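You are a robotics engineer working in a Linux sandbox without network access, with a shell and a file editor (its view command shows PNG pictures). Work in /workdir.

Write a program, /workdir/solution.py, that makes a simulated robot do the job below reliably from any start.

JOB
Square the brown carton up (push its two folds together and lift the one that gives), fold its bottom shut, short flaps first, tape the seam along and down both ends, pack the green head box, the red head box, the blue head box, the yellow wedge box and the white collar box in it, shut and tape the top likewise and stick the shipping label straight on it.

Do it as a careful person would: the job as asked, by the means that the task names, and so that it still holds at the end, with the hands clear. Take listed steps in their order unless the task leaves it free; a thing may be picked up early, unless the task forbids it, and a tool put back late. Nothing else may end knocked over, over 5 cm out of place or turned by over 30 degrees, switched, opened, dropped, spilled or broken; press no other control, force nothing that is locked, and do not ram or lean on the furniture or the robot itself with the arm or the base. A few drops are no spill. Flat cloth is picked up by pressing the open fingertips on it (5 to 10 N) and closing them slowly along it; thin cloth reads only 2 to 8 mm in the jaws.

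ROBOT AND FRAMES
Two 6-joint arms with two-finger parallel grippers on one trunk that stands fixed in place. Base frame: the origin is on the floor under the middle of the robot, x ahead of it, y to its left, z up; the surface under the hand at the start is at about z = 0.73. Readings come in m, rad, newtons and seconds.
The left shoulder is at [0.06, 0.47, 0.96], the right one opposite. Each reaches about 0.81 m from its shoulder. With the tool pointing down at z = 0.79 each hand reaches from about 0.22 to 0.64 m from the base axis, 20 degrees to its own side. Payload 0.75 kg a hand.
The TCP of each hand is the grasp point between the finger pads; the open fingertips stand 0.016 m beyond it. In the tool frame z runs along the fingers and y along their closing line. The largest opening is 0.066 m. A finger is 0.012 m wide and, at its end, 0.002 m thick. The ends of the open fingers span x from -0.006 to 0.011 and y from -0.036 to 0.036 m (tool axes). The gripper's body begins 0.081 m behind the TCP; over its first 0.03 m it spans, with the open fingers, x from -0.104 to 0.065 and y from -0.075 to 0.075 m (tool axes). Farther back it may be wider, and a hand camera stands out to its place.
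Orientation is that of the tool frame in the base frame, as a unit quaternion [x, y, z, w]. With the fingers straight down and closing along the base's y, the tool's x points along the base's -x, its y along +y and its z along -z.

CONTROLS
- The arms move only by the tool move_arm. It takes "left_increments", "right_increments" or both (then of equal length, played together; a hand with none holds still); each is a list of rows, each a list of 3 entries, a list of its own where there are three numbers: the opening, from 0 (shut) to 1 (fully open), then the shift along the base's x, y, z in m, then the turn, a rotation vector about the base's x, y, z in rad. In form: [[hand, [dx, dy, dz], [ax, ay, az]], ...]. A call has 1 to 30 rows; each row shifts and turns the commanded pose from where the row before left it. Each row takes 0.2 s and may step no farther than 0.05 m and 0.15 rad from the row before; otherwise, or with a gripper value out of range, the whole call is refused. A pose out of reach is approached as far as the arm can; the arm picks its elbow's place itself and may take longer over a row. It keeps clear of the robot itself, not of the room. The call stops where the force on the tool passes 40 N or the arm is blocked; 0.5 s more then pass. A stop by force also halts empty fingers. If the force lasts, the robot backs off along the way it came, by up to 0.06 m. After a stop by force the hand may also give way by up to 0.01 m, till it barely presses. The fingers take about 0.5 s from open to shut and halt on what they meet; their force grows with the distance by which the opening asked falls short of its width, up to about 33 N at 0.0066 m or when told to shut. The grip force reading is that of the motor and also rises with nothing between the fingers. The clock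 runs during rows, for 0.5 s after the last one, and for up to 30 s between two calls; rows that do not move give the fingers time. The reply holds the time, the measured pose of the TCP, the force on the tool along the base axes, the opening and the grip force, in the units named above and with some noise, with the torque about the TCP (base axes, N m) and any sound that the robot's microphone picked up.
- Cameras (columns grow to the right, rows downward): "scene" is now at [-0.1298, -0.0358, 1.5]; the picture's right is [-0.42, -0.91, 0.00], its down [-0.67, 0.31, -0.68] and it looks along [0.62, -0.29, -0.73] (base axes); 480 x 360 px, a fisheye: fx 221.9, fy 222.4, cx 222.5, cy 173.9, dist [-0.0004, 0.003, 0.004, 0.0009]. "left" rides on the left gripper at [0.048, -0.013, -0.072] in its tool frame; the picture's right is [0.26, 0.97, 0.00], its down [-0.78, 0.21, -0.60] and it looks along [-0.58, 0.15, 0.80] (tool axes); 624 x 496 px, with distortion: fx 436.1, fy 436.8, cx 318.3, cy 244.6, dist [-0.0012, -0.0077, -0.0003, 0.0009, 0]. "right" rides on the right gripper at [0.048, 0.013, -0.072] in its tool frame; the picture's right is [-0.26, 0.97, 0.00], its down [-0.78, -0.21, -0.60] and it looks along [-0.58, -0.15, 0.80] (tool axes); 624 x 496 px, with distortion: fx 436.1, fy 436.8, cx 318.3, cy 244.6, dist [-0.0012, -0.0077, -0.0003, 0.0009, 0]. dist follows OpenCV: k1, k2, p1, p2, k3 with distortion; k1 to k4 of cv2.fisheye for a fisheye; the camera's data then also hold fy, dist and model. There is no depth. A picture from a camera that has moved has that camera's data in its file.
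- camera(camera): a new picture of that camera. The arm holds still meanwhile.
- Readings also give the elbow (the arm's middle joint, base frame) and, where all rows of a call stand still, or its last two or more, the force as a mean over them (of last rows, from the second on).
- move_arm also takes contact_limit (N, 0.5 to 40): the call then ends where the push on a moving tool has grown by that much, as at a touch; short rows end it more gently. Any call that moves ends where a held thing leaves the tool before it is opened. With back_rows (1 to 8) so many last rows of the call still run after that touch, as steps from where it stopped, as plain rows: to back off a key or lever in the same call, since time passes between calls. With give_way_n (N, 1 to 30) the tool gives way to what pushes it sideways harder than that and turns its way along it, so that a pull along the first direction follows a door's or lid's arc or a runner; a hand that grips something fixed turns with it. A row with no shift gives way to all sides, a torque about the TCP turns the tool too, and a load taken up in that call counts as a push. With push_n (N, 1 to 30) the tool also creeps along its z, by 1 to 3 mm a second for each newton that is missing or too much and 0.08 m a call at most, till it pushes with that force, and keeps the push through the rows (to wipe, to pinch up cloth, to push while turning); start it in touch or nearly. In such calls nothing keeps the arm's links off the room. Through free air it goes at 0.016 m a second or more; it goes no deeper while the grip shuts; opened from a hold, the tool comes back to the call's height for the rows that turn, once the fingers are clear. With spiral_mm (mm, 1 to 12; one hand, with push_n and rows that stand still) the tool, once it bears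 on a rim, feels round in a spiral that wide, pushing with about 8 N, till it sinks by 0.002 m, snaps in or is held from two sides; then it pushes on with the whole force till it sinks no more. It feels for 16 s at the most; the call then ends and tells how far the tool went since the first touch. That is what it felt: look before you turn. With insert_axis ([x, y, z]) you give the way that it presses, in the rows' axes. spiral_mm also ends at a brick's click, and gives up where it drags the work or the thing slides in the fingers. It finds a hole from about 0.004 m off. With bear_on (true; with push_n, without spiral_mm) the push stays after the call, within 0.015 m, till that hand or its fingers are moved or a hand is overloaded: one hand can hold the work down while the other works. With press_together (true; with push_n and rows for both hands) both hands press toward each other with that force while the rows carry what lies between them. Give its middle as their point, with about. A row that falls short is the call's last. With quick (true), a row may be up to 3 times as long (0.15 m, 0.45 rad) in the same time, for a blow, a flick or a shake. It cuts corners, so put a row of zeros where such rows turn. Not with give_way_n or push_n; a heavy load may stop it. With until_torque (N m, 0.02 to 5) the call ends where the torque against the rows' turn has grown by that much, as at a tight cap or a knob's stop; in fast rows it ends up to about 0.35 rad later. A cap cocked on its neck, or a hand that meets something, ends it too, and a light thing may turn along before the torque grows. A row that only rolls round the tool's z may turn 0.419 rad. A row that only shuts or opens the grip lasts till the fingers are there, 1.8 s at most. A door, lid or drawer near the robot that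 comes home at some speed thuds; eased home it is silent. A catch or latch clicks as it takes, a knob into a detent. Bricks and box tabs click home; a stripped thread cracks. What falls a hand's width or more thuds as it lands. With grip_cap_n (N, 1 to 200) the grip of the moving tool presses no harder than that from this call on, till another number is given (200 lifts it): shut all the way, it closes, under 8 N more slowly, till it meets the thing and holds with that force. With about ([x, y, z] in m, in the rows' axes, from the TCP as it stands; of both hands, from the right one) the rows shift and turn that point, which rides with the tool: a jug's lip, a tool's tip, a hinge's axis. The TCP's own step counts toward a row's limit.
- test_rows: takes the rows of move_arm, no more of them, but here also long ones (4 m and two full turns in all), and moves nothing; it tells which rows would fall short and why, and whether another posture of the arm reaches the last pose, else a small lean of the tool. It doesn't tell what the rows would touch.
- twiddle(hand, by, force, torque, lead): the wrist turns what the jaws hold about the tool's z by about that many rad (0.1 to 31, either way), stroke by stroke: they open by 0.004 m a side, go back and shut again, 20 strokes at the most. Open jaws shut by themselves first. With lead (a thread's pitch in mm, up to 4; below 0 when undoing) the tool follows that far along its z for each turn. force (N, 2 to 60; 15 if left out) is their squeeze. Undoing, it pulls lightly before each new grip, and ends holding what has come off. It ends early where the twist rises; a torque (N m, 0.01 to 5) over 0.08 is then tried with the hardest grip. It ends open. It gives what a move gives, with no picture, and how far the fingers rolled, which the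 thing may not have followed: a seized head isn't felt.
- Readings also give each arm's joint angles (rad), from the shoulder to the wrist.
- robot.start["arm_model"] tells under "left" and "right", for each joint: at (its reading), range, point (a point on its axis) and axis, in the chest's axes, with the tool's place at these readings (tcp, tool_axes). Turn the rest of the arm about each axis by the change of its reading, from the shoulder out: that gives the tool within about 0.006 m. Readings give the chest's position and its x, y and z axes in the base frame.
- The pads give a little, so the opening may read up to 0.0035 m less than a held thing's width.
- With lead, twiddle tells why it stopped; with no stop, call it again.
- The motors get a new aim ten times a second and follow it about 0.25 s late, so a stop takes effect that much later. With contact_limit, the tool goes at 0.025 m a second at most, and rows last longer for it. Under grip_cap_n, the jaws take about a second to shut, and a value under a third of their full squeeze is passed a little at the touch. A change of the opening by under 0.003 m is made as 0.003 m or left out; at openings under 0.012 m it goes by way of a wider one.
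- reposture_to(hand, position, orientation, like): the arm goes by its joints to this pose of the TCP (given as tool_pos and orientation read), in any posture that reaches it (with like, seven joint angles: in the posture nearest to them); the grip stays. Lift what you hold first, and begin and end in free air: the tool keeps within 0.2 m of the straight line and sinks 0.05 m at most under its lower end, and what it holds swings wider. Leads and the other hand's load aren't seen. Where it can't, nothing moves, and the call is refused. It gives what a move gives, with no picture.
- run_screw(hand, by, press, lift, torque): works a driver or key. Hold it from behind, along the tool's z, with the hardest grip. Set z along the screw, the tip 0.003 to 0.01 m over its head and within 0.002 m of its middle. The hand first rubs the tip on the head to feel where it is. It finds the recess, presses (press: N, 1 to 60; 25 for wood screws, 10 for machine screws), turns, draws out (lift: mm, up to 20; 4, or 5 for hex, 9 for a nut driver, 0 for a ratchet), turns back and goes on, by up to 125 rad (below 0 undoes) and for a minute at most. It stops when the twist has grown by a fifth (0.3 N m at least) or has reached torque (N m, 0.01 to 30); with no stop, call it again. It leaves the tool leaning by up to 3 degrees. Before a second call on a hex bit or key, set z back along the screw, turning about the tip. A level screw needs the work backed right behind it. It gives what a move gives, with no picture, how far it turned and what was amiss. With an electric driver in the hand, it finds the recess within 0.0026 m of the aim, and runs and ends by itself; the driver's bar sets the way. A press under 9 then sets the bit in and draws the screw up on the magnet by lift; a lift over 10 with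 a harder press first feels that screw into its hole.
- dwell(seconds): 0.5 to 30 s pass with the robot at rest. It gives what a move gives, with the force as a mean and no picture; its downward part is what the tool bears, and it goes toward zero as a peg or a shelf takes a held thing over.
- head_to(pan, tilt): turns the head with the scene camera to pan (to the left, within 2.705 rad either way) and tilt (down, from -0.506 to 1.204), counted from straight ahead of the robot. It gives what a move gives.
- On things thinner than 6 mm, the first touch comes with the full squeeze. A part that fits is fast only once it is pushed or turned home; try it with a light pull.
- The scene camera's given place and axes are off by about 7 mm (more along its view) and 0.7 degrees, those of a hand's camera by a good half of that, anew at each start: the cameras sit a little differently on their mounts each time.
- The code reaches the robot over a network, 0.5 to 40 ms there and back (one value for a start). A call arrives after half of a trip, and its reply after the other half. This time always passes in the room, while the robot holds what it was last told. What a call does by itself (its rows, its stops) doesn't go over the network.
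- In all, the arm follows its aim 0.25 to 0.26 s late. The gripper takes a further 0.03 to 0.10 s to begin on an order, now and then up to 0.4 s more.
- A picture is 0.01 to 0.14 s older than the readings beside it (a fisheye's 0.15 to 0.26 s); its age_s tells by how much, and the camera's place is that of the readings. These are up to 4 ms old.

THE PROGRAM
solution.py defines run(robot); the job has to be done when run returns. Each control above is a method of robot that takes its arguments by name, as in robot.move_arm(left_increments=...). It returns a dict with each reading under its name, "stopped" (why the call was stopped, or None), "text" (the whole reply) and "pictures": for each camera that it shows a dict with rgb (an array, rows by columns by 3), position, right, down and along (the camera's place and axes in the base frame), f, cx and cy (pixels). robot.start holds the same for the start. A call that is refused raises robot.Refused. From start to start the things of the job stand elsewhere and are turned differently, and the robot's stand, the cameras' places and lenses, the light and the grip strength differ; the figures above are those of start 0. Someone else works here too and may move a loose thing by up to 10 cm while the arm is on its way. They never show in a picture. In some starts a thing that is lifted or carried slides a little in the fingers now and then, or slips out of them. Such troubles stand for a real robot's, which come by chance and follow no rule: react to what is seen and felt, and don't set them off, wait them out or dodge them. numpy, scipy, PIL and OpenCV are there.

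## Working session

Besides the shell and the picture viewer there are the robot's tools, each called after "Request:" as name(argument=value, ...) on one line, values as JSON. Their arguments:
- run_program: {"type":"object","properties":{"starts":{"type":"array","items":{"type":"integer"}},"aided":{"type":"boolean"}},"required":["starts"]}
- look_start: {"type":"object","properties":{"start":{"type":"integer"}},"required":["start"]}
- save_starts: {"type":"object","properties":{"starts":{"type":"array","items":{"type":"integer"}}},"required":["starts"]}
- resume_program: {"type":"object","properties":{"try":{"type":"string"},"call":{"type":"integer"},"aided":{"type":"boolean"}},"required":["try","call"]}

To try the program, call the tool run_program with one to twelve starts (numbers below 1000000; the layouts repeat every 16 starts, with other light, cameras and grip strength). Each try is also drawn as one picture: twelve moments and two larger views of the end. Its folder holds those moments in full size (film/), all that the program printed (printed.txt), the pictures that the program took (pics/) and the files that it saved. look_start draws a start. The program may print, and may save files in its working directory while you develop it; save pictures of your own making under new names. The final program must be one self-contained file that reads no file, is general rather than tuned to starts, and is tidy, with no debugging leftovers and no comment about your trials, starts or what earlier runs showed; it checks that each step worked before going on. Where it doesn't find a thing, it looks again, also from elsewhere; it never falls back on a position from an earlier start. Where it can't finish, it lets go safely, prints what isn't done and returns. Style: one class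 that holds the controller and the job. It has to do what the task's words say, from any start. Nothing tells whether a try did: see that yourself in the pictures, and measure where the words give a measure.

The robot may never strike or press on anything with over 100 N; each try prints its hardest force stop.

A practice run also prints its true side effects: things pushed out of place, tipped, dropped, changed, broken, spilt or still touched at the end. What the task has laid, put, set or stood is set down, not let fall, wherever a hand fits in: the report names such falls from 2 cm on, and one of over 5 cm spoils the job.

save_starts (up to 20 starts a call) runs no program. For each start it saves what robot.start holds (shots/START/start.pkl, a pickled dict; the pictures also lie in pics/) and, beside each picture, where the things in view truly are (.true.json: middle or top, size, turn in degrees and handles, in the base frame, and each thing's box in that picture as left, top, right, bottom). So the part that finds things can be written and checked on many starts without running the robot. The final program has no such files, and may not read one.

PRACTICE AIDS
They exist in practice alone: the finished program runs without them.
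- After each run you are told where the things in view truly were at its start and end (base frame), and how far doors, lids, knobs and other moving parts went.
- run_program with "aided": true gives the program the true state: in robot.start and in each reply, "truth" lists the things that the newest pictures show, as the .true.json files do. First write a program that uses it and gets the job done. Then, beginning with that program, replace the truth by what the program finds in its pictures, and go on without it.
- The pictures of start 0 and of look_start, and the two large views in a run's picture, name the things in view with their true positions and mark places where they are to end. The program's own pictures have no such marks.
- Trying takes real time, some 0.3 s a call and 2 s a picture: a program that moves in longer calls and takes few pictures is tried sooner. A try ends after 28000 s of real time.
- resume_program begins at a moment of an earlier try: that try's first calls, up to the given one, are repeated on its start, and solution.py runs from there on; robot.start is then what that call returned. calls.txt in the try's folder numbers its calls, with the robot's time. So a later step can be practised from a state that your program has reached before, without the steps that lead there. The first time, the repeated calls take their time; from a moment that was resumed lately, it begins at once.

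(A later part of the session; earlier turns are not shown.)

```bash
cd /workdir; cat src/50_see.py src/60_boxes.py
```

```text
    # Seeing.

    def look(self, camera):
        picture = self.robot.camera(camera=camera)['pictures'][camera]
        zoom = 2 if camera == 'scene' else 1
        view = {'camera': camera, 'model': picture['model'], 'dist': picture['dist'],
                'rgb': cv2.resize(picture['rgb'].astype(np.float32), None, fx=zoom, fy=zoom),
                'focal': np.array([picture['f'], picture['fy']]) * zoom,
                'middle': (np.array([picture['cx'], picture['cy']]) + .5) * zoom - .5,
                'read': pose(picture['position'], np.column_stack([picture[k] for k in ('right', 'down', 'along')]))}
        if camera != 'scene':
            q = self.joints(camera)
            view['read'] = inverse(forward(camera, q)) @ view['read']
            view['joints'] = q + self.error(camera, q) - self.offsets[camera]
        view['pose'] = camera_pose(view, self.offsets.get(camera), self.mounts[camera])
        if camera in self.mats:
            self.classify(view)
        return view

    def classify(self, view):
        """Adds the colours to a view, and the pixels in which the robot itself may be in the way."""
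        camera = view['camera']
        view['colours'] = colour_maps(view, self.mats[camera])
        blind = np.zeros(view['rgb'].shape[:2], np.uint8)
        for hand in HANDS:
            points, radii = arm_balls(hand, self.joints(hand) + self.offsets[hand], hand_balls(self.width(hand)))
            depths = (points - view['pose'][:3, 3]) @ view['pose'][:3, 2]
            for pixel, depth, radius in zip(project(view, view['pose'], points), depths, radii):
                if hand != camera and depth > .05 and np.abs(pixel).max() < 3000:
                    cv2.circle(blind, pixel.astype(int).tolist(), int(view['focal'][0] * (radius + .015) / depth), 1, -1)
        dark, plain = (np.uint8(view['colours'][name] > 127) for name in ('dark', 'plain'))
        if camera == 'scene':
            blind |= cv2.dilate(paint(view, contours(view, view['pose'], [PLINTH], .1)), disc(6))
            blind &= cv2.dilate(cv2.morphologyEx(dark | plain, cv2.MORPH_OPEN, disc(2)), disc(3))
        else:
            blind = cv2.dilate(cv2.morphologyEx(dark, cv2.MORPH_OPEN, disc(6)), disc(2))
        view['blind'] = blind.astype(np.float32)

    def peer(self, hand, point, distance=.25):
        """Takes a hand's camera to where it looks at a point as steeply as it can; returns that view."""
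        toward = bearing(point - SHOULDER[hand])
        poses = [eye_at(hand, point, distance, aim(toward + turn, tilt)) for tilt in (-5, 10, 25) for turn in (0, 30, -30)]
        self.grip[hand] = 1.
        self.go(hand, max(poses, key=lambda frame: min(self.ease(hand, [frame], self.obstacles(), JAW), .15)))
        return self.look(hand)

    def carton_pose(self, place, corner):
        """The carton's middle; its x runs along the long walls to the left."""
        if self.lying:
            return lying_pose(place, corner)
        return flat(place, TABLE + HEIGHT / 2 + (FLAP if self.lower[0] < 45 else .002))

    def rim(self):
        return shifted(self.carton_pose(self.places['carton'], self.corner), UP * HEIGHT / 2)

    def layers(self, name, place):
        """How a thing looks that lies at a place."""
        if name == 'carton':
            parts = carton_parts(self.corner, self.upper, self.lower)
            return [('brown', placed(self.carton_pose(place, self.corner), parts))]
        if name == 'gun':
            return gun_layers(flat(place) @ STANCES[self.stance])
        return feeder_layers(place) if name == 'label' else box_layers(name, self.sizes[name], place)

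    def outline(self, name, place):
        frame = flat(place)
        parts = [part for _, parts in self.layers(name, place) for part in placed(inverse(frame), parts)]
        return bounds(frame, parts + placed(STANCES[self.stance], [GUN_HEAD] * (name == 'gun')))

    def obstacles(self, *ignored):
        return FURNITURE + [self.outline(name, place) for name, place in self.places.items() if name not in ignored]

    def without_lookalikes(self, view, name):
        confusing = name == 'white' and 'label' in self.places
        return hidden(view, self.layers('label', self.places['label'])[1][1]) if confusing else view

    def spot(self, view, name):
        """Seeks a thing all over the table in one view; returns its place or None."""
        colour, height, inner, outer, middle, headings = SIGNS[name]
        view = self.without_lookalikes(view, name)

        def model(place):
            return self.layers(name, place)

        found = []
        for blob in blobs(view, colour, TABLE + height, inner, outer, 5):
            trials = [np.r_[blob - rz(h)[:2, :2] @ middle, h] for h in headings]
            place = search([view], model, max(trials, key=lambda p: match(view, model(p))), (inner / 2, inner / 2, 15), 3)
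            place = fit([view], model, place, (.01, .01, 10))[0]
            found.append((match(view, model(place)), place))
        score, place = max(found, key=lambda item: item[0], default=(0, None))
        return place if score > .5 else None

    def refind(self, view, name, within=.15):
        """Corrects a thing's place by one view; tells whether the thing was seen."""
        def model(place):
            return self.layers(name, place)

        view = self.without_lookalikes(view, name)
        place = search([view], model, self.places[name], (.012, .012, 9), 3)
        place = fit([view], model, place, (.01, .01, 10))[0]
        score = match(view, model(place))
        other = self.spot(view, name) if score < .9 else None
        if other is not None and np.hypot(*(other - place)[:2]) < within and match(view, model(other)) > score + .03:
            place, score = other, match(view, model(other))
        if score > .55:
            self.places[name] = place
        return score > .55

    def see_stance(self, view, name):
        """Finds from near by on which of its faces a box lies."""
        def trial(size, turn):
            model = partial(box_layers, name, size)
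            start = self.places[name] + np.r_[ray[:2] / ray[2] * (size[2] - self.sizes[name][2]) / 2, turn]
            place, _, (edges,) = fit([view], model, search([view], model, start, (.015, .015, 20)), (.01, .01, 10), (20, 12, 7, 4, 3))
            points = sum(len(polygon) for polygon, *_ in contours(view, view['pose'], model(place)[0][1], .006))
            return match(view, model(place)) + .5 * edges / (points + 1), size, place

        view, (length, width, height) = self.without_lookalikes(view, name), BOXES[name]
        ray = view['pose'][:3, 3] - apply(flat(self.places[name]), UP * self.sizes[name][2] / 2)
        others = {(length, width, height), (length, height, width), (width, height, length)} - {self.sizes[name]}
        score, size, place = max((trial(size, turn) for size in others for turn in range(0, 180, 30)), key=lambda t: t[0])
        print('#stance', name, round(trial(self.sizes[name], 0)[0], 2), round(score, 2), size)
        if score > max(trial(self.sizes[name], 0)[0] + .08, 1.1):
            self.sizes[name], self.places[name] = size, place

    def seek(self, name):
        """Looks for a thing with the head, then with each hand, till it is found."""
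        for hand, point in [(None, None), ('scene', None), *LOOKOUTS]:
            if hand == 'scene':
                self.park()
            elif hand:
                self.park(OTHER[hand])
            view = self.peer(hand, np.r_[point, TABLE], .4) if point else self.look('scene')
            if name in self.places:
                if self.refind(view, name, within=1):
                    return
            elif (place := self.spot(view, name)) is not None:
                self.places[name] = place
                return
        raise RuntimeError(f'the {TITLES[name]} is not to be seen')

    def see_carton(self, doubt=.015, corner=2., flaps=0., views=None):
        """Measures the carton's place, corner and upper long flaps, given how far each may be from what is expected."""
        def model(x):
            return [('brown', placed(self.carton_pose(x[:3], x[3]), carton_parts(x[3], x[4:], self.lower)))]

        views = views or [self.look('scene')]
        if self.packed:
            others = [CONTENTS] if self.seat is None else placed(self.seat, [slab((.15, .11, .002), UP * HEIGHT / 2)])
            views = [hidden(view, placed(self.carton_pose(self.places['carton'], self.corner), others)) for view in views]
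        if self.lower[0] > 45:  # the taped bottom keeps it square
            self.corner, corner = 90., 0.
        spread = np.r_[doubt, doubt, min(doubt * 400, 25), corner, flaps, 0, flaps, 0]
        x = search(views, model, np.r_[self.places['carton'], self.corner, self.upper], spread, 3)
        x = np.where(spread, fit(views, model, x, spread + 1e-3)[0], x)
        self.places['carton'], self.corner, self.upper = x[:3], x[3], x[4:]
        return match(views[0], model(x))

    def check_carton(self, failure):
        """Measures the standing carton where it should be, and if it is not there, all round."""
        if self.see_carton() < .8:
            self.inspect_carton(failure)

    def inspect_carton(self, failure):
        """Finds the standing carton and how its long flaps stand, with the head and from its left end."""
        if self.see_carton() < .8:
            self.park()
            any(self.see_carton(doubt, corner=6) > .75 for doubt in (.06, .015, .14, .015))
        self.grip['left'] = 1.
        ends = [eye_at('left', self.rim()[:3, 3], .33, self.rim()[:3, :3] @ aim(180 + turn, 28)) for turn in (0, -20, 20, -45, 45)]
        ends.append(PARKED['left'])
        self.go('left', max(ends, key=lambda frame: min(self.ease('left', [frame], self.obstacles(), JAW), .02)))
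        views, loose = [self.look('scene'), self.look('left')], not self.taped.any()
        for doubt, flaps in (.05, 45), (.02, 30):
            self.see_carton(doubt, flaps=flaps * loose, views=views)
        if loose:
            self.upper[[0, 2]] = [SPRUNG_BACK if angle > 38 else angle for angle in self.upper[[0, 2]]]
        require(self.see_carton(.008, views=views) > .75, failure)

    def calibrate(self, views):
        """Fits the joints' offsets, the cameras' mounts and the things' places to the views, all at once."""
        names = [name for name in ('carton', *BOXES) if name in self.places]
        cameras = [*HANDS, 'scene']
        mount = [.004] * 3 + [.007] * 3
        spread = np.r_[np.tile(np.radians([1, 1, 1, 3, 2, 3]), 2), mount, mount, [.007] * 3 + [.012] * 3,
                       np.tile([.0008] * 3 + [.003] * 3, len(views)), np.tile([.03, .03, 15], len(names))]
        start = np.r_[np.zeros(30 + 6 * len(views)), np.concatenate([self.places[name] for name in names])]

        def places(x):
            return dict(zip(names, x[-3 * len(names):].reshape(-1, 3)))

        def model(x):
            return [layer for name, place in places(x).items() for layer in self.layers(name, place)]

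        def poses(x):
            rows = x[:30 + 6 * len(views)].reshape(-1, 6)
            return [nudged(camera_pose(view, rows[cameras.index(view['camera'])], rows[2 + cameras.index(view['camera'])]),
                           own * (view['camera'] != 'scene')) for view, own in zip(views, rows[5:])]

        x, _, counts = fit(views, model, start, spread, (70, 50, 30, 18, 10, 6, 4, 3), poses)
        self.offsets = dict(zip(HANDS, x[:12].reshape(2, 6)))
        self.mounts = dict(zip(cameras, x[12:30].reshape(3, 6)))
        self.places.update(places(x))
        for view, camera in zip(views, poses(x)):
            view['pose'] = camera
        for hand in HANDS:
            self.goal[hand] = self.tool(hand)
        return counts

    # Finding everything.

    def parked(self, hand):
        return np.linalg.norm(difference(self.goal[hand], PARKED[hand])) < .02

    def park(self, *hands):
        for hand in hands or HANDS:
            if not self.parked(hand):
                self.go(hand, PARKED[hand])

    def get_bearings(self):
        """Learns from the carton and the boxes how the arms and the cameras truly stand."""
        self.park()
        self.reply = self.robot.head_to(**HEAD)
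        taken = [(self.look('scene'), self.reply)]
        for hand, (middle, directions) in SURVEY.items():
            for direction in directions:
                self.go(hand, eye_at(hand, [*middle, TABLE], .36, aim(*direction)))
                taken.append((self.look(hand), self.reply))
            self.park(hand)
        views, latest = [view for view, _ in taken], self.reply
        for camera in (*HANDS, 'scene'):
            self.mats[camera] = mat_colour([view for view in views if view['camera'] == camera])
        for view, self.reply in taken:
            self.classify(view)
        self.reply = latest
        for name in ('carton', *BOXES):
            place = next((place for view in views if (place := self.spot(view, name)) is not None), None)
            if place is not None:
                self.places[name] = place
        require('carton' in self.places, 'the carton is not to be seen')
        require(np.median(self.calibrate(views)) > 60, 'the cameras do not agree on where the things are')
        self.headroom = .04

    def survey(self):
        self.get_bearings()
        view = self.look('scene')
        self.table_edge = left_edge(view, self.mats['scene'])
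        print('#edge', round(self.table_edge, 3))
        for name in TITLES:
            if name in self.places and self.refind(view, name):
                continue
            self.places[name] = self.spot(view, name)
            if self.places[name] is None:
                del self.places[name]
                self.seek(name)

    # The small boxes. A grip is the tool's pose in the axes of a box, from the middle of its underside.

    @staticmethod
    def approach(hand, place, grip, lean=0):
        """The poses from which a hand looks at a box, comes down on it and grips it."""
        grasp = flat(place) @ pose(UP * (.015 + .0003 * abs(lean)), rx(lean)) @ pose(-UP * .015) @ grip
        return [eye_at(hand, apply(flat(place), UP * .015), .2, grasp[:3, :3]), shifted(grasp, UP * .045), grasp]

    def grips(self, name, place, obstacles, shapes, least=0.):
        """The ways to take a box by its long sides, the best first; a shape is a hand, tilt, lean, shift and height."""
        found = []
        for toward, (hand, tilt, lean, shift, height) in product((0, 180), shapes):
            grip = turned(rz(toward)) @ pose((shift, 0, height), aim(0, tilt))
            ease = self.ease(hand, self.approach(hand, place, grip, lean), obstacles, self.sizes[name][1] + .022)
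            if ease > least:
                flaws = abs(tilt - PACKING_TILT) / 500 + abs(lean) / 70 + abs(shift) * 4 + .15 * (hand == 'right')
                found.append((flaws - min(ease, .2), hand, grip, lean))
        return [way[1:] for way in sorted(found, key=lambda way: way[0])]

    def packing_grips(self, name, place, least=0.):
        shapes = [(hand, PACKING_TILT, 0, s * (LANES[name][0] - HAND_LANE), GRIP_HEIGHTS[name]) for hand, s in SIDE.items()]
        return self.grips(name, place, [*self.obstacles(name, 'carton'), OPEN_CARTON], shapes, least)

    def tip_over(self, name, place, width, height, liking=0.):
        """Pushes a tall thing over to the side that has most room, with a liking for its left; returns where it falls."""
        others, ways = self.obstacles(name), []
        for hand, side, tilt, turn in product(HANDS, (90, -90), (20, 0, -15), (0, 90, -90, 180)):
            frame = flat(place + UP * side)
            path = [frame @ tip_at((x, 0, height + z), aim(turn, tilt))
                    for x, z in ((-width / 2 - .03, .03), (-width / 2 - .03, -.036), (.035, .008), (.035, .04))]
            bed = apply(frame, [(width / 2 + height * share, 0, .01) for share in (.5, 1)])
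            room = min(distances(bed, others).min(), self.table_edge - bed[1, 1], .08) + liking * side / 90
            ease = min(self.ease(hand, path, others), .05)
            ways.append((10 * ease + room, hand, path, np.r_[bed[0, :2], place[2] + side]))
        _, hand, (above, *path), fallen = max(ways, key=lambda way: way[0])
        self.park(OTHER[hand])
        self.grip[hand] = 0.
        self.go(hand, above)
        self.glide({hand: path}, speed=.05)
        return fallen

    def pick(self, name, choose):
        """Takes a box up from the table by the first of the ways that choose(place) gives; returns the hand or None."""
        for _ in range(8):
            if self.sizes[name][2] > .06:
                self.places[name] = self.tip_over(name, self.places[name], *self.sizes[name][1:])
                self.sizes[name] = BOXES[name]
            expected, (length, width, height) = self.places[name], self.sizes[name]
            way = next(iter(choose(expected)), None)
            if way is None:
                return None
            hand, grip, lean = way
            self.park(OTHER[hand])
            self.grip[hand] = 1.
            self.go(hand, self.approach(hand, expected, grip, lean)[0])
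            view = self.look(hand)
            if not self.refind(view, name):
                self.seek(name)
                continue
            self.see_stance(view, name)
            place = self.places[name]
            place[2] = expected[2] + wrap(place[2] - expected[2], 180)
            if np.hypot(*(place - expected)[:2]) > .015 or abs(place[2] - expected[2]) > 12 or self.sizes[name][2] != height:
                continue
            _, above, grasp = self.approach(hand, place, grip, lean)
            self.grip[hand] = min((width + .024) / JAW, 1.)
            self.glide({hand: above})
            self.settle(hand, tries=2)
            if not self.move({hand: grasp}, speed=.08):
                self.settle(hand, tries=3)
                self.jaws(hand, 0)
                if abs(self.width(hand) - width) < .006:
                    self.held[hand] = name, grip, self.places.pop(name)
                    self.weight[hand] = (apply(inverse(grip), UP * height / 2), BOX_WEIGHTS[name])
                    self.load[hand] = np.array([[*apply(inverse(grip), (x, 0, height / 2)), .025]
                                                for x in (.015 - length / 2, 0, length / 2 - .015)])
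                    self.glide({hand: shifted(grasp, UP * .055)}, speed=.1)
                    return hand
                self.jaws(hand, width + .024)
            self.glide({hand: above})
        raise RuntimeError(f'the {TITLES[name]} could not be picked up')

    def let_go(self, hand, opening):
        self.held[hand], self.weight[hand], self.load[hand] = None, (TIP, 0.), np.zeros((0, 4))
        self.jaws(hand, opening)

    def in_the_way(self, name):
        length, width, _ = self.sizes[name]
        edge = [(x * length, y * width, 0) for x in (-.5, 0, .5) for y in (-.5, .5)]
        return distances(apply(flat(self.places[name]), edge), WORK_AREA).min() < 0

    def free_places(self, name, place, off_work=.035):
        """The places where a box would be clear of everything and that far off the work area, the nearest first."""
        length, width, _ = self.sizes[name]
        spares = np.mgrid[.23:.6:.025, -.49:.49:.025, -180:180:30].reshape(3, -1).T
        along = np.column_stack([np.cos(np.radians(spares[:, 2])), np.sin(np.radians(spares[:, 2])), 0 * spares[:, 2]])
        spines = [spares * [1, 1, 0] + UP * (TABLE + .005) + along * (length - width) * k for k in (-.5, 0, .5)]
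        gaps = (self.obstacles(name), .035), (self.obstacles(name, 'carton'), .055), (WORK_AREA, off_work)
        spares = spares[np.all([(distances(points, things) > gap) & (points[:, 1] < self.table_edge - .036)
                                for points in spines for things, gap in gaps], axis=0)]
        return spares[np.argsort(np.hypot(*(spares - place)[:, :2].T) + np.abs(wrap(spares[:, 2] - place[2])) / 3000)]

    def spare_places(self, name, place):
        """The places out of the way from which a box can be packed."""
        return (spare for spare in self.free_places(name, place) if self.packing_grips(name, spare, .1))

    def stopovers(self, name, _):
        """Some places between the arms from which a box can be taken on to a spare place."""
        spares = list(self.spare_places(name, STOPOVER))
        return (stop for stop in self.free_places(name, STOPOVER, -1.)[:240:11] if any(self.ways_to(name, stop, spares)))

    def landing(self, name, spares, hand, grip):
        """The first of the places on which a hand can set a box down, or None."""
        others, opening = self.obstacles(name), self.sizes[name][1] + .022
        return next((spare for spare in spares if np.hypot(*(spare - SHOULDER[hand])[:2]) < .7
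                     and self.ease(hand, self.approach(hand, spare, grip), others, opening) > .1), None)

    def any_grips(self, name, place, *ignored):
        shapes = product(HANDS, (20, 0, 30, 40, 50, -15, -30), (0, -10, 10, -20, 20), (0, -.018), [.026])
        return self.grips(name, place, self.obstacles(name, self.lying and 'carton', *ignored), shapes)

    def ways_to(self, name, place, spares):
        """The ways to take a box by which it can be brought to one of the places."""
        ways = {}
        for hand, grip, lean in self.any_grips(name, place):
            ways.setdefault((hand, grip.tobytes()), (hand, grip, lean))
        return (way for way, copy in zip(ways.values(), tee(spares, 16)) if self.landing(name, copy, *way[:2]) is not None)

    def review(self):
        """Looks whether the boxes still lie where they did."""
        view = self.look('scene')
        for name in BOXES:
            if name in self.places:
                self.refind(view, name)

    def set_down(self, hand, where):
        """Sets the box in a hand on one of the places that where() gives, or else back where it came from."""
        name, grip, place = self.held[hand]
        self.review()
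        spare = self.landing(name, where(name, place), hand, grip)
        spare = place if spare is None else spare
        down = flat(spare) @ grip
        self.go(hand, shifted(down, UP * .055), room=.012)
        self.glide({hand: shifted(down, UP * .012)}, speed=.1)
        self.settle(hand, within=.004, tries=1)
        self.glide({hand: shifted(down, -UP * .002)}, speed=.04)
        self.let_go(hand, self.sizes[name][1] + .024)
        self.places[name] = spare
        self.glide({hand: shifted(down, UP * .06)})

    def shift_box(self, name, where):
        hand = self.pick(name, lambda place: self.ways_to(name, place, where(name, place)))
        if hand:
            self.set_down(hand, where)
        return bool(hand)

    def set_aside(self, name):
        """Moves a box to a better place, in two stages if need be; tells whether there was a way to."""
        return (self.shift_box(name, self.spare_places)
                or self.shift_box(name, self.stopovers) and self.shift_box(name, self.spare_places))

    def draw(self, name, top, pull):
        """Draws a thing over the table by a fingertip on its top; tells whether a hand could."""
        for turn, (first, last), hand in product((0, 45, -45), DRAWING, HANDS):
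            toward = bearing(top - SHOULDER[hand]) + turn
            on, end = tip_at(top, aim(toward, first)), tip_at(top + pull, aim(toward, last))
            above = shifted(on, UP * .03)
            if self.ease(hand, [above, on, end], self.obstacles(name), push=-UP * 9) > -.04:
                self.park(OTHER[hand])
                self.grip[hand] = 0.
                self.go(hand, above)
                self.settle(hand)
                self.glide({hand: on}, speed=.04, push={hand: -UP * 9})
                REP('on')
                self.glide({hand: end}, speed=.05, push={hand: 5 * unit(pull) - UP * 9})
                REP('dragged')
                self.glide({hand: shifted(end, UP * .05)}, speed=.08)
                self.places[name] = self.places[name] + pull
                return True
        return False

    def draw_in(self, name):
        """Draws a box to the nearest place where it can be gripped; tells whether there was a way to."""
        place, (length, width, height), others = self.places[name], self.sizes[name], self.obstacles(name)
        spares, shapes = self.free_places(name, place), list(product(HANDS, (20, 0, 40), (0, -20, 20), [0], [.026]))
        for spare in spares[np.abs(wrap(spares[:, 2] - place[2], 180)) <= 15][:80]:
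            pull = (spare - place) * [1, 1, 0]
            swept = [apply(flat(place), slab((length, width, 0), UP * .01)) + pull * share for share in (.2, .4, .6, .8)]
            tops = apply(flat(place), [(x * length, 0, height) for x in (0, .3, -.3, .4, -.4)])
            if (np.linalg.norm(pull) > .03 and distances(np.vstack(swept), others).min() > 0
                    and self.grips(name, spare, others, shapes, .1) and any(self.draw(name, top, pull) for top in tops)):
                self.seek(name)
                return True
        return False

    def free_up(self, name):
        """Moves a box to a better place, or else a box that keeps the fingers from it; tells whether either could be."""
        if self.set_aside(name):
            return True
        place = self.places[name]
        others = [] if self.any_grips(name, place) else [other for other in BOXES if other in self.places]
        blocking = [other for other in others if self.any_grips(name, place, other)]
        return any(map(self.set_aside, blocking)) or any(map(self.draw_in, [name, *blocking]))

    def clear_work_area(self):
        for _ in range(4):
            for name in sorted(BOXES, key=lambda name: -self.places[name][1]):
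                if self.in_the_way(name):
                    self.free_up(name)
            self.park()
            self.review()
            if not any(map(self.in_the_way, BOXES)):
                return
        raise RuntimeError('the work area could not be cleared')
```

```bash
cd /workdir; cat src/85_pack.py src/95_job.py src/75_flaps.py
```

```text
    # Packing.

    def stowing(self, hand, name):
        """The poses by which a hand takes a box down into the carton."""
        _, lane, lean, under = LANES[name]
        rim, side = self.rim(), np.sign(lean)
        edge = side * self.sizes[name][1] / 2
        end = (rim @ pose((HAND_LANE, lane - edge, under + .005 - HEIGHT), rx(lean))
               @ pose((0, edge, GRIP_HEIGHTS[name]), aim(90 + 90 * SIDE[hand], PACKING_TILT)))

        def over(height, tilt):
            return shifted(end, UP * (TABLE + height - end[2, 3]) - rim[:3, 1] * side * .015) @ turned(ry(-tilt))

        return [over(.205, 12), over(.13, 4), over(.08 + under, 0), shifted(end, UP * .012), end]

    def see_packed(self, hand, name):
        """Tells whether a box lies in the carton."""
        def model(place):
            return box_layers(name, self.sizes[name], place, TABLE + .007 + under)

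        left, lane, _, under = LANES[name]
        middle = apply(self.rim(), (left, lane, under + .035 - HEIGHT))
        self.grip[hand] = 1.
        self.go(hand, eye_at(hand, middle, .29, self.rim()[:3, :3] @ aim(90 + 90 * SIDE[hand], -5)), room=.015)
        view, place = self.look(hand), np.r_[middle[:2], self.places['carton'][2]]
        place = search([view], model, place, (.025, .025, 20))
        print('#packed', name, round(match(view, model(place)), 2), (apply(inverse(self.rim()), [*place[:2], 0])[:2] * 1000).round())
        return match(view, model(place)) > .35

    def pack(self, name):
        if name in self.packed:
            return
        for attempt in range(4):
            hand = self.pick(name, lambda place: self.packing_grips(name, place))
            if hand:
                break
            require(attempt < 3 and self.free_up(name), f'the {TITLES[name]} cannot be reached')
        above, *entry, end = self.stowing(hand, name)
        self.go(hand, above, room=.015)
        self.settle(hand, within=.003, tries=2)
        self.glide({hand: entry}, speed=.1)
        self.settle(hand, tries=2)
        REP('low')
        self.glide({hand: shifted(end, -UP * .002)}, speed=.04)
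        self.let_go(hand, self.sizes[name][1] + .008)
        REP('open')
        self.glide({hand: [shifted(end, UP * .04), entry[0], above]}, speed=.1)
        require(self.see_packed(hand, name), f'the {TITLES[name]} is not to be seen in the carton')
        self.packed.append(name)

    # The job. After a mishap each step can be taken up again.

    def lay_out(self):
        """Makes room, lays the flat carton ready and moves the boxes that could not be packed from where they lie."""
        self.clear_work_area()
        self.lay_out_carton()
        for name in BOXES:
            if not self.packing_grips(name, self.places[name], .05):
                self.set_aside(name)

    def seal(self):
        """Tapes the seam, and once more if the strip did not take everywhere."""
        if self.taped.all():
            return
        self.take_gun()
        MARK('gun')
        for _ in range(2):
            if not self.taped.all():
                self.tape()
        self.park('left')
        self.lay_gun()
        require(self.taped.all(), 'the tape did not take')

    def stand_on_top(self):
        if self.lying:
            self.carry(FOLDING, 90, 30, HEIGHT / 2)

    def shut_bottom(self):
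        if np.abs((self.places['carton'] - FOLDING) / (.02, .03, 9)).max() > 1:
            self.carry(FOLDING)
        self.shut_flaps()

    def tape_bottom(self):
        for _ in range(2):
            if np.abs((self.places['carton'] - TAPING) / (.015, .012, 4.5)).max() > 1:
                self.carry(TAPING)
        MARK('at taping')
        self.seal()

    def stand_upright(self):
        self.check_carton('the carton is not where it was taped')
        if self.lower[0] < 45:
            self.carry(PACKING, -180, 195)
        MARK('flipped')
        self.splay()

    def shut_top(self):
        self.park()
        self.check_carton('the carton is not where it was packed')
        self.shut_flaps()

    def tape_top(self):
        for _ in range(5):
            if self.places['carton'][1] > TAPING[1] + .012:
                self.nudge(TAPING)
            else:
                self.swing(TAPING)
        MARK('nudged')
        self.seal()
        self.check_carton('the carton is not where it was taped')

    def put_gun_back(self):
        """Sees to it that the gun lies as it was found."""
        for _ in range(3):
            self.park('right')
            self.seek('gun')
            now, home = (apply(flat(place), (.09, 0, 0)) for place in (self.places['gun'], self.gun_home))
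            print('#gun', (now - home).round(3), round(wrap(self.places['gun'][2] - self.gun_home[2])))
            if np.linalg.norm(now - home) < .04 and abs(wrap(self.places['gun'][2] - self.gun_home[2])) < 22:
                return
            self.take_gun()
            self.lay_gun()
        raise RuntimeError('the tape gun does not lie where it was found')

    def get_clear(self):
        """Draws the hands back, lays down the gun or the box that they still hold and parks them."""
        self.rest(1.5)
        for hand in HANDS:
            if hand in self.bending:
                finger, first, last = self.bending.pop(hand)
                self.move({hand: [finger(hand, angle)[0] for angle in np.linspace(last, first, 7)[1:]]}, speed=.08)
            if self.held[hand] and self.held[hand][0] != 'label' and self.width(hand) < .012:
                self.let_go(hand, JAW)
            if not self.held[hand]:  # shut fingers may have caught a flap between them
                self.contact[hand], self.grip[hand] = TIP, max(self.grip[hand], .25)
        for hand in HANDS:
            self.trim[hand], tool = np.zeros(6), self.tool(hand)
            way = [shifted(tool, UP * up - tool[:3, 2] * [.04, .04, 0]) for up in (.07, .13)]
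            for _ in range(3):
                if not self.parked(hand) and self.tool(hand)[2, 3] < tool[2, 3] + .06:
                    self.move({hand: way}, speed=.08, grip_cap_n=200)
        if 'carton' in self.places and not self.lying:
            known = self.places['carton'], self.corner
            if self.see_carton(doubt=.03) < .8:
                self.places['carton'], self.corner = known
        for hand in HANDS:
            name = self.held[hand] and self.held[hand][0]
            if name == 'gun':
                self.lay_gun()
            elif name in BOXES:
                self.set_down(hand, self.spare_places)
            if name != 'label':
                self.park(hand)

    def take_stock(self):
        """Finds again what was dropped or may have been pushed."""
        if 'carton' not in self.places:
            return
        if self.lying:
            self.see_carton(doubt=.03, corner=40)
        else:
            self.inspect_carton('the carton is not to be seen')
        if self.gun_home is not None and ('gun' not in self.places or self.stance != 'plate'):
            self.recover_gun()
        for name in TITLES:
            if name in self.places or name in self.packed:
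                continue
            if name in BOXES and self.lower[0] > 45 and self.see_packed('left', name):
                self.packed.append(name)
            else:
                self.seek(name)

    def attempt(self, title, step):
        """Tries a step up to five times; tells whether it was done."""
        for attempt in range(5):
            try:
                if attempt:
                    self.get_clear()
                    self.take_stock()
                step()
                return True
            except Exception as trouble:
                print(f'Trouble with {title}: {trouble}')
                TRACE(trouble)
        return False

    def work(self, first=0):
        steps = [('finding the things', self.survey), ('laying the things out', self.lay_out),
                 ('squaring the carton', self.square), ('standing it on its top', self.stand_on_top),
                 ('folding the bottom shut', self.shut_bottom), ('taping the bottom', self.tape_bottom),
                 ('standing the carton upright', self.stand_upright),
                 *[('packing the ' + TITLES[name], partial(self.pack, name)) for name in BOXES],
                 ('folding the top shut', self.shut_top), ('taping the top', self.tape_top),
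                 ('sticking the label on', self.stick_label), ('putting the tape gun back', self.put_gun_back)]
        for index, (title, step) in list(enumerate(steps))[first:]:
            if not self.attempt(title, step):
                self.attempt('getting the hands clear', self.get_clear)
                print('Not done:', ', '.join(title for title, _ in steps[index:]))
                return
            MARK(f'step {index} {title}')
        print('The carton is packed, taped and labelled.')


def run(robot):
    CartonPacker(robot).work()

    # Moving the squared carton.

    def carry(self, to, turn=0, roll=30, depth=.068):
        """Takes the carton between two fingertips, turns it about the line between them and sets it down."""
        place = self.places['carton']
        start = pose(self.rim()[:3, 3] - UP * depth, rz(place[2]))
        beside = shifted(start, UP * .02)
        corners = apply(inverse(start) @ self.carton_pose(place, self.corner),
                        np.vstack(carton_parts(self.corner, self.upper, self.lower)))
        shares = np.linspace(0, 1, 19)
        course = [flat(place + share * (to - place), TABLE - (corners @ rx(turn * share)[2]).min() + .025) for share in shares]
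        course[-1] = end = shifted(course[-1], -UP * .029)

        def finger(hand, frame, angle, out, yaw, twist):
            s = SIDE[hand]
            return frame @ tip_at(X * s * (LENGTH / 2 + .0045 + out), aim(90 + 90 * s - yaw, 82, -s * (roll + twist + angle)))

        def squeeze(frame):
            return {hand: frame[:3, 0] * -10 * s for hand, s in SIDE.items()}

        def comfort(hand, yaw, twist, bend):
            held = [finger(hand, frame, turn * share, 0, yaw, twist) for frame, share in zip(course[::2], shares[::2])]
            free = [finger(hand, beside, 0, .03, yaw, twist), finger(hand, start, 0, .008, yaw, twist),
                    *held, finger(hand, end, turn, .03, yaw, twist)]
            ease = min(self.ease(hand, free, bend=bend), self.ease(hand, held, bend=bend, push=squeeze(end)[hand]))
            return min(ease, .1) - abs(yaw) / 700 - abs(twist) / 1000

        def hands(frame, angle, out=0.):
            return {hand: finger(hand, frame, angle, out, *ways[hand][:2]) for hand in HANDS}

        yaws = {'left': range(0, 13 if turn else 19, 3), 'right': [0]}
        ways = {hand: max(product(yaws[hand], (0, -12, 12), (1, -1)), key=lambda way: comfort(hand, *way)) for hand in HANDS}
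        print('#ways', ways, [round(comfort(hand, *ways[hand]), 2) for hand in HANDS])
        for hand, frame in hands(beside, 0, .03).items():
            self.grip[hand] = 0.
            self.go(hand, frame, bend=ways[hand][2])
        self.glide(hands(start, 0, .008), speed=.1)
        self.settle(*HANDS)
        self.glide(hands(start, 0), speed=.03, push=squeeze(start), wait=1)
        REP('squeezed')
        self.glide({hand: [hands(frame, turn * share)[hand] for frame, share in zip(course, shares)] for hand in HANDS},
                   speed=.08, turn=.4, push={hand: [squeeze(frame)[hand] for frame in course] for hand in HANDS})
        REP('down')
        self.places['carton'], self.lying = to.copy(), False
        if turn:
            self.corner, self.upper, self.lower = 180 - self.corner, self.lower[[2, 1, 0, 3]], self.upper[[2, 1, 0, 3]]
            self.taped[:] = False
        self.glide(hands(end, turn, .03), speed=.05)
        self.move(hands(shifted(end, UP * .06), turn, .04))
        self.check_carton('the carton did not come to stand')

    def nudge(self, to):
        """Pushes the upright carton to the right by its left end wall, as far toward a place as one hand can."""
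        place = self.places['carton']
        shift = to - place
        swerve = np.clip(wrap(bearing(shift) - (place[2] + to[2]) / 2, 180), -4, 4)
        track = [place]
        for share in np.linspace(0, 1, 11)[1:]:
            heading = place[2] + shift[2] * share + 6 * swerve * share * (1 - share)
            step = rz((heading + track[-1][2]) / 2)[:2, 0] * np.hypot(*shift[:2]) / 10
            track.append(np.r_[track[-1][:2] - step, heading])
        push = flat(to)[:3, 0] * -5

        def behind(place, axes, out=0.):
            return flat(place) @ tip_at((LENGTH / 2 + .008 + out, 0, .068 + out), axes)

        def reached(hand, axes):
            return list(takewhile(lambda place: self.ease(hand, [behind(place, axes, .018)], opening=JAW) > 0
                                  and self.ease(hand, [behind(place, axes)], opening=JAW, push=push) > 0, track))

        ways = [(hand, rx(lean) @ aim(180, tilt)) for hand, tilt, lean in NUDGING]
        hand, axes = max(ways, key=lambda way: len(reached(*way)))
        track = reached(hand, axes)
        print('#nudge', hand, axes[:, 2].round(2), len(track))
        require(len(track) > 1, 'the carton cannot be pushed')
        self.park(OTHER[hand])
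        self.grip[hand] = 1.
        self.go(hand, behind(place, axes, .018))
        self.settle(hand, within=.003, tries=2)
        self.glide({hand: [behind(place, axes) for place in track]}, speed=.05, push={hand: push})
        self.places['carton'] = track[-1]
        self.settle(hand, within=.004, tries=1)
        self.glide({hand: behind(track[-1], axes, .018)}, speed=.1)
        self.check_carton('the carton is not where it was pushed')

    def swing(self, to):
        """Pushes one end of the upright carton across, if it is well off the middle line of a place and within reach."""
        frame = flat(self.places['carton'])
        miss, end = max(((apply(inverse(frame) @ flat(to), X * end)[1], end) for end in (-.08, .08)), key=lambda m: abs(m[0]))
        side = -np.sign(miss)

        def beside(axes, out):
            return frame @ tip_at((end, side * (WIDTH / 2 + .006 + out), .07), axes)

        def comfort(hand, axes):
            return min(self.ease(hand, [beside(axes, .018)], self.obstacles()),
                       self.ease(hand, [beside(axes, -abs(miss))], self.obstacles('carton')))

        hand, axes = max(((hand, rx(-side * lean) @ aim(toward, tilt)) for hand in HANDS for lean in (4, 14, 25)
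                          for toward in (0, 180) for tilt in (10, 30, 45)), key=lambda way: comfort(*way))
        if abs(miss) < .02 or comfort(hand, axes) < 0:
            return
        print('#swing', hand, axes[:, 2].round(2), round(miss, 3), end, round(comfort(hand, axes), 2))
        self.park(OTHER[hand])
        self.grip[hand] = 0.
        self.go(hand, beside(axes, .018))
        self.settle(hand, within=.003, tries=2)
        self.glide({hand: beside(axes, -abs(miss))}, speed=.04, push={hand: frame[:3, 1] * -3 * side})
        self.glide({hand: shifted(beside(axes, .018 - abs(miss)), UP * .04)}, speed=.08)
        self.places['carton'] = self.places['carton'] + np.r_[frame[:2, 1] * miss / 2, np.degrees(miss / end) / 2]
        self.park(hand)
        self.check_carton('the carton is not where it was pushed')

    # The flaps. The left hand works on the left short flap and the near long one, the right hand on the others.

    def short_flap(self, hand, angle):
        """The pose of a fingertip on the outside of a short flap, and its force."""
        s, rim = SIDE[hand], self.rim()
        point = (s * (LENGTH / 2 + .002 - .03 * sin(angle) + .004 * cos(angle)), .022 if self.packed else .006,
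                 .03 * cos(angle) + .003 * sin(angle) - .004)
        force = rim[:3, :3] @ (-s * cos(angle), 0, -sin(angle)) * max(angle, 0) / 15
        return rim @ tip_at(point, aim(90 + 90 * s, np.interp(angle, (0, 90, 130), (35, 20, 0)), -90 * s)), force

    def long_flap(self, hand, angle):
        """The same for a long flap; while that is steep, its edge meets the side of the finger."""
        s, rim = SIDE[hand], self.rim()
        point = (-s * (np.interp(angle, (20, 50), (.035, 0)) if self.packed else .008),
                 s * (WIDTH / 2 - .045 * sin(angle) + .006 * cos(angle) + .00045 * max(0, 30 - angle)),
                 .045 * cos(angle) + .004 * sin(angle))
        force = rim[:3, :3] @ (0, -s * cos(angle), -sin(angle)) * np.interp(angle, (-15, 20, 80, 90), (0, 3.5, 7, 14))
        aside = np.interp(angle, (50, 85), (0, 18 if self.packed else 30))  # leaves the near flap room to swing
        return rim @ tip_at(point, aim(180 if hand == 'left' else aside, np.interp(angle, (-60, 10), (32, 45)))), force

    def inside_flap(self, hand, angle):
        """The same for a fingertip that bends a long flap outward by an angle."""
        s, rim = SIDE[hand], self.rim()
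        point = (0, s * (WIDTH / 2 + .002 + .047 * sin(angle) - .006 * cos(angle)), .047 * cos(angle) + .003 * sin(angle))
        force = rim[:3, :3] @ (0, s * cos(angle), -sin(angle)) * max(angle + 12, 0) / 12
        return rim @ tip_at(point, aim(90 + 90 * s, 32)), force

    def end_wall(self, hand, angle):
        """The same for a fingertip that keeps the empty carton from sliding while the flap across from it is folded."""
        s, rim = SIDE[hand], self.rim()
        point = (s * (LENGTH / 2 + .006 + .0006 * max(0, -angle)), .006, -.02)
        return rim @ tip_at(point, aim(90 + 90 * s, 35, -90 * s)), rim[:3, 0] * -s * np.interp(angle, *BRACING)

    def near_wall(self, _, angle):
        rim, point = self.rim(), (-.002, WIDTH / 2 + .007 + .0006 * max(0, -angle), -.02)
        return rim @ tip_at(point, aim(232, 55)), rim[:3, 1] * -np.interp(angle, *BRACING)

    def reach_flaps(self, finger, angles, brace=None):
        frames = {hand: finger(hand, angle)[0] for hand, angle in angles.items()}
        if brace:
            frames.update({OTHER[hand]: brace(OTHER[hand], -20)[0] for hand in angles})
        for hand, frame in frames.items():
            self.grip[hand] = 0.
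            self.go(hand, shifted(frame, UP * .06), room=.015)
        self.glide(frames, speed=.1)
        self.settle(*frames, within=.003, tries=2)
        self.bending.update({hand: [finger, angle, angle] for hand, angle in angles.items()})

    def bend(self, finger, angles, brace=None, settle=True):
        """Takes fingertips through lists of flap angles; if there is one only, the other may brace the carton."""
        steps = {hand: [finger(hand, angle) for angle in course] for hand, course in angles.items()}
        if brace:
            steps.update({OTHER[hand]: [brace(OTHER[hand], angle) for angle in course] for hand, course in angles.items()})
        self.glide({hand: [frame for frame, _ in course] for hand, course in steps.items()}, speed=.06,
                   push={hand: [force for _, force in course] for hand, course in steps.items()})
        for hand, course in angles.items():
            self.bending[hand][2] = course[-1]
        if settle:
            self.settle(*angles, within=.005, tries=2)
        REP(str({h: round(a[-1]) for h, a in angles.items()}))

    def lift_off(self, *hands):
        self.bending = {hand: way for hand, way in self.bending.items() if hand not in hands}
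        self.glide({hand: shifted(self.goal[hand], UP * .06) for hand in hands}, speed=.1)

    def rest(self, seconds):
        self.reply = self.robot.dwell(seconds=seconds)

    def crease_short_flaps(self, *hands):
        """Bends short flaps on as far as they go, and holds them there."""
        free = hands
        for angle in 115, 128, 140, 150:
            self.bend(self.short_flap, dict.fromkeys(free, [angle]), settle=False)
            free = [hand for hand in free if np.linalg.norm(self.reply[hand + '_wrist_force']) < 17]
            if not free:
                break
        self.settle(*free, within=.005, tries=1)
        depth = self.rim()[2, 3] - max(apply(self.tool(hand), TIP)[2] for hand in hands)
        require(self.packed or depth > .0175, 'a short flap does not go down')
        self.rest(20)
        self.bend(self.short_flap, dict.fromkeys(hands, (115, 95, 80)), settle=False)
        self.lift_off(*hands)

    def fold_short_flaps(self):
        """Creases the short flaps so far that they stay down.

        The empty carton is light, so each is folded against the other hand. In the packed carton the left flap
        has no room to be creased, and is held till a long flap lies over it.
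        """
        def fold(hands, brace=None):
            for course in (0, 15, 30, 45), (60, 75, 90, 100):
                self.bend(self.short_flap, dict.fromkeys(hands, course), brace)

        if self.packed:
            self.reach_flaps(self.short_flap, dict.fromkeys(HANDS, -20))
            fold(HANDS)
            self.crease_short_flaps('right')
        else:
            for hand, other in OTHER.items():
                self.reach_flaps(self.short_flap, {hand: -20}, self.end_wall)
                fold([hand], self.end_wall)
                self.bend(self.short_flap, {hand: (80, 60, 45)}, settle=False)
                self.glide({other: self.end_wall(other, -20)[0]})
                self.lift_off(*HANDS)
                self.upper[2 + SIDE[hand]] = SPRUNG_BACK
                self.see_carton(doubt=.01)
            self.reach_flaps(self.short_flap, dict.fromkeys(HANDS, 30))
            self.bend(self.short_flap, dict.fromkeys(HANDS, (50, 70, 85, 100)))
            self.crease_short_flaps(*HANDS)
        self.upper[[1, 3]] = 92

    def fold_long_flap(self, hand, brace=None):
        """Folds a long flap and holds it shut."""
        outside = min(self.upper[1 + SIDE[hand]] - 15, 20)
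        self.reach_flaps(self.long_flap, {hand: outside}, brace)
        for course in np.linspace(outside, 20, 5), (35, 52):
            self.bend(self.long_flap, {hand: course}, brace)
        if brace:  # the short flaps now give way, and the fingertip must not shoot on to the seam
            self.trim[hand][:2] = 0
        self.bend(self.long_flap, {hand: (60, 75)}, brace, settle=False)
        require(hand == 'right' or np.linalg.norm(self.reply['left_wrist_force']) < 18, 'the near flap is jammed')
        if not brace:
            self.settle(hand, within=.005, tries=2)
        self.bend(self.long_flap, {hand: [90]}, brace, settle=False)
        self.upper[1 + SIDE[hand]] = 90

    def shut_flaps(self):
        if max(self.upper[[0, 2]]) < SPRUNG_BACK:
            self.fold_short_flaps()
        self.see_carton(doubt=.012)
        braced = not self.packed and self.upper[0] < SPRUNG_BACK
        self.fold_long_flap('right', self.near_wall if braced else None)
        if braced:
            self.glide({'left': self.near_wall('left', -30)[0]})
        self.lift_off('left')
        self.see_carton(doubt=.02)
        self.fold_long_flap('left')
        self.rest(10)
        self.upper[[0, 2]] = SPRUNG_BACK
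        self.bend(self.long_flap, dict.fromkeys(HANDS, (70, 45)), settle=False)
        self.bending = {}
        self.glide({hand: [shifted(self.goal[hand], UP * .05 + self.rim()[:3, 0] * s * out) for out in (0, .1)]
                    for hand, s in SIDE.items()}, speed=.1)
        self.inspect_carton('the carton is not where its flaps were folded')
        require(min(self.upper[[0, 2]]) >= SPRUNG_BACK, 'the long flaps do not stay folded')

    def splay(self):
        """Bends the long flaps outward, out of the way of the hand that packs."""
        self.reach_flaps(self.inside_flap, dict.fromkeys(HANDS, -18))
        for course in (0, 15), (25, 35), (45, 56):
            self.bend(self.inside_flap, dict.fromkeys(HANDS, course))
        self.rest(12)
        self.bend(self.inside_flap, dict.fromkeys(HANDS, (40, 20, 5)), settle=False)
        self.lift_off(*HANDS)
        self.upper[[0, 2]] = -34
        self.park()
        self.see_carton(doubt=.012)
```

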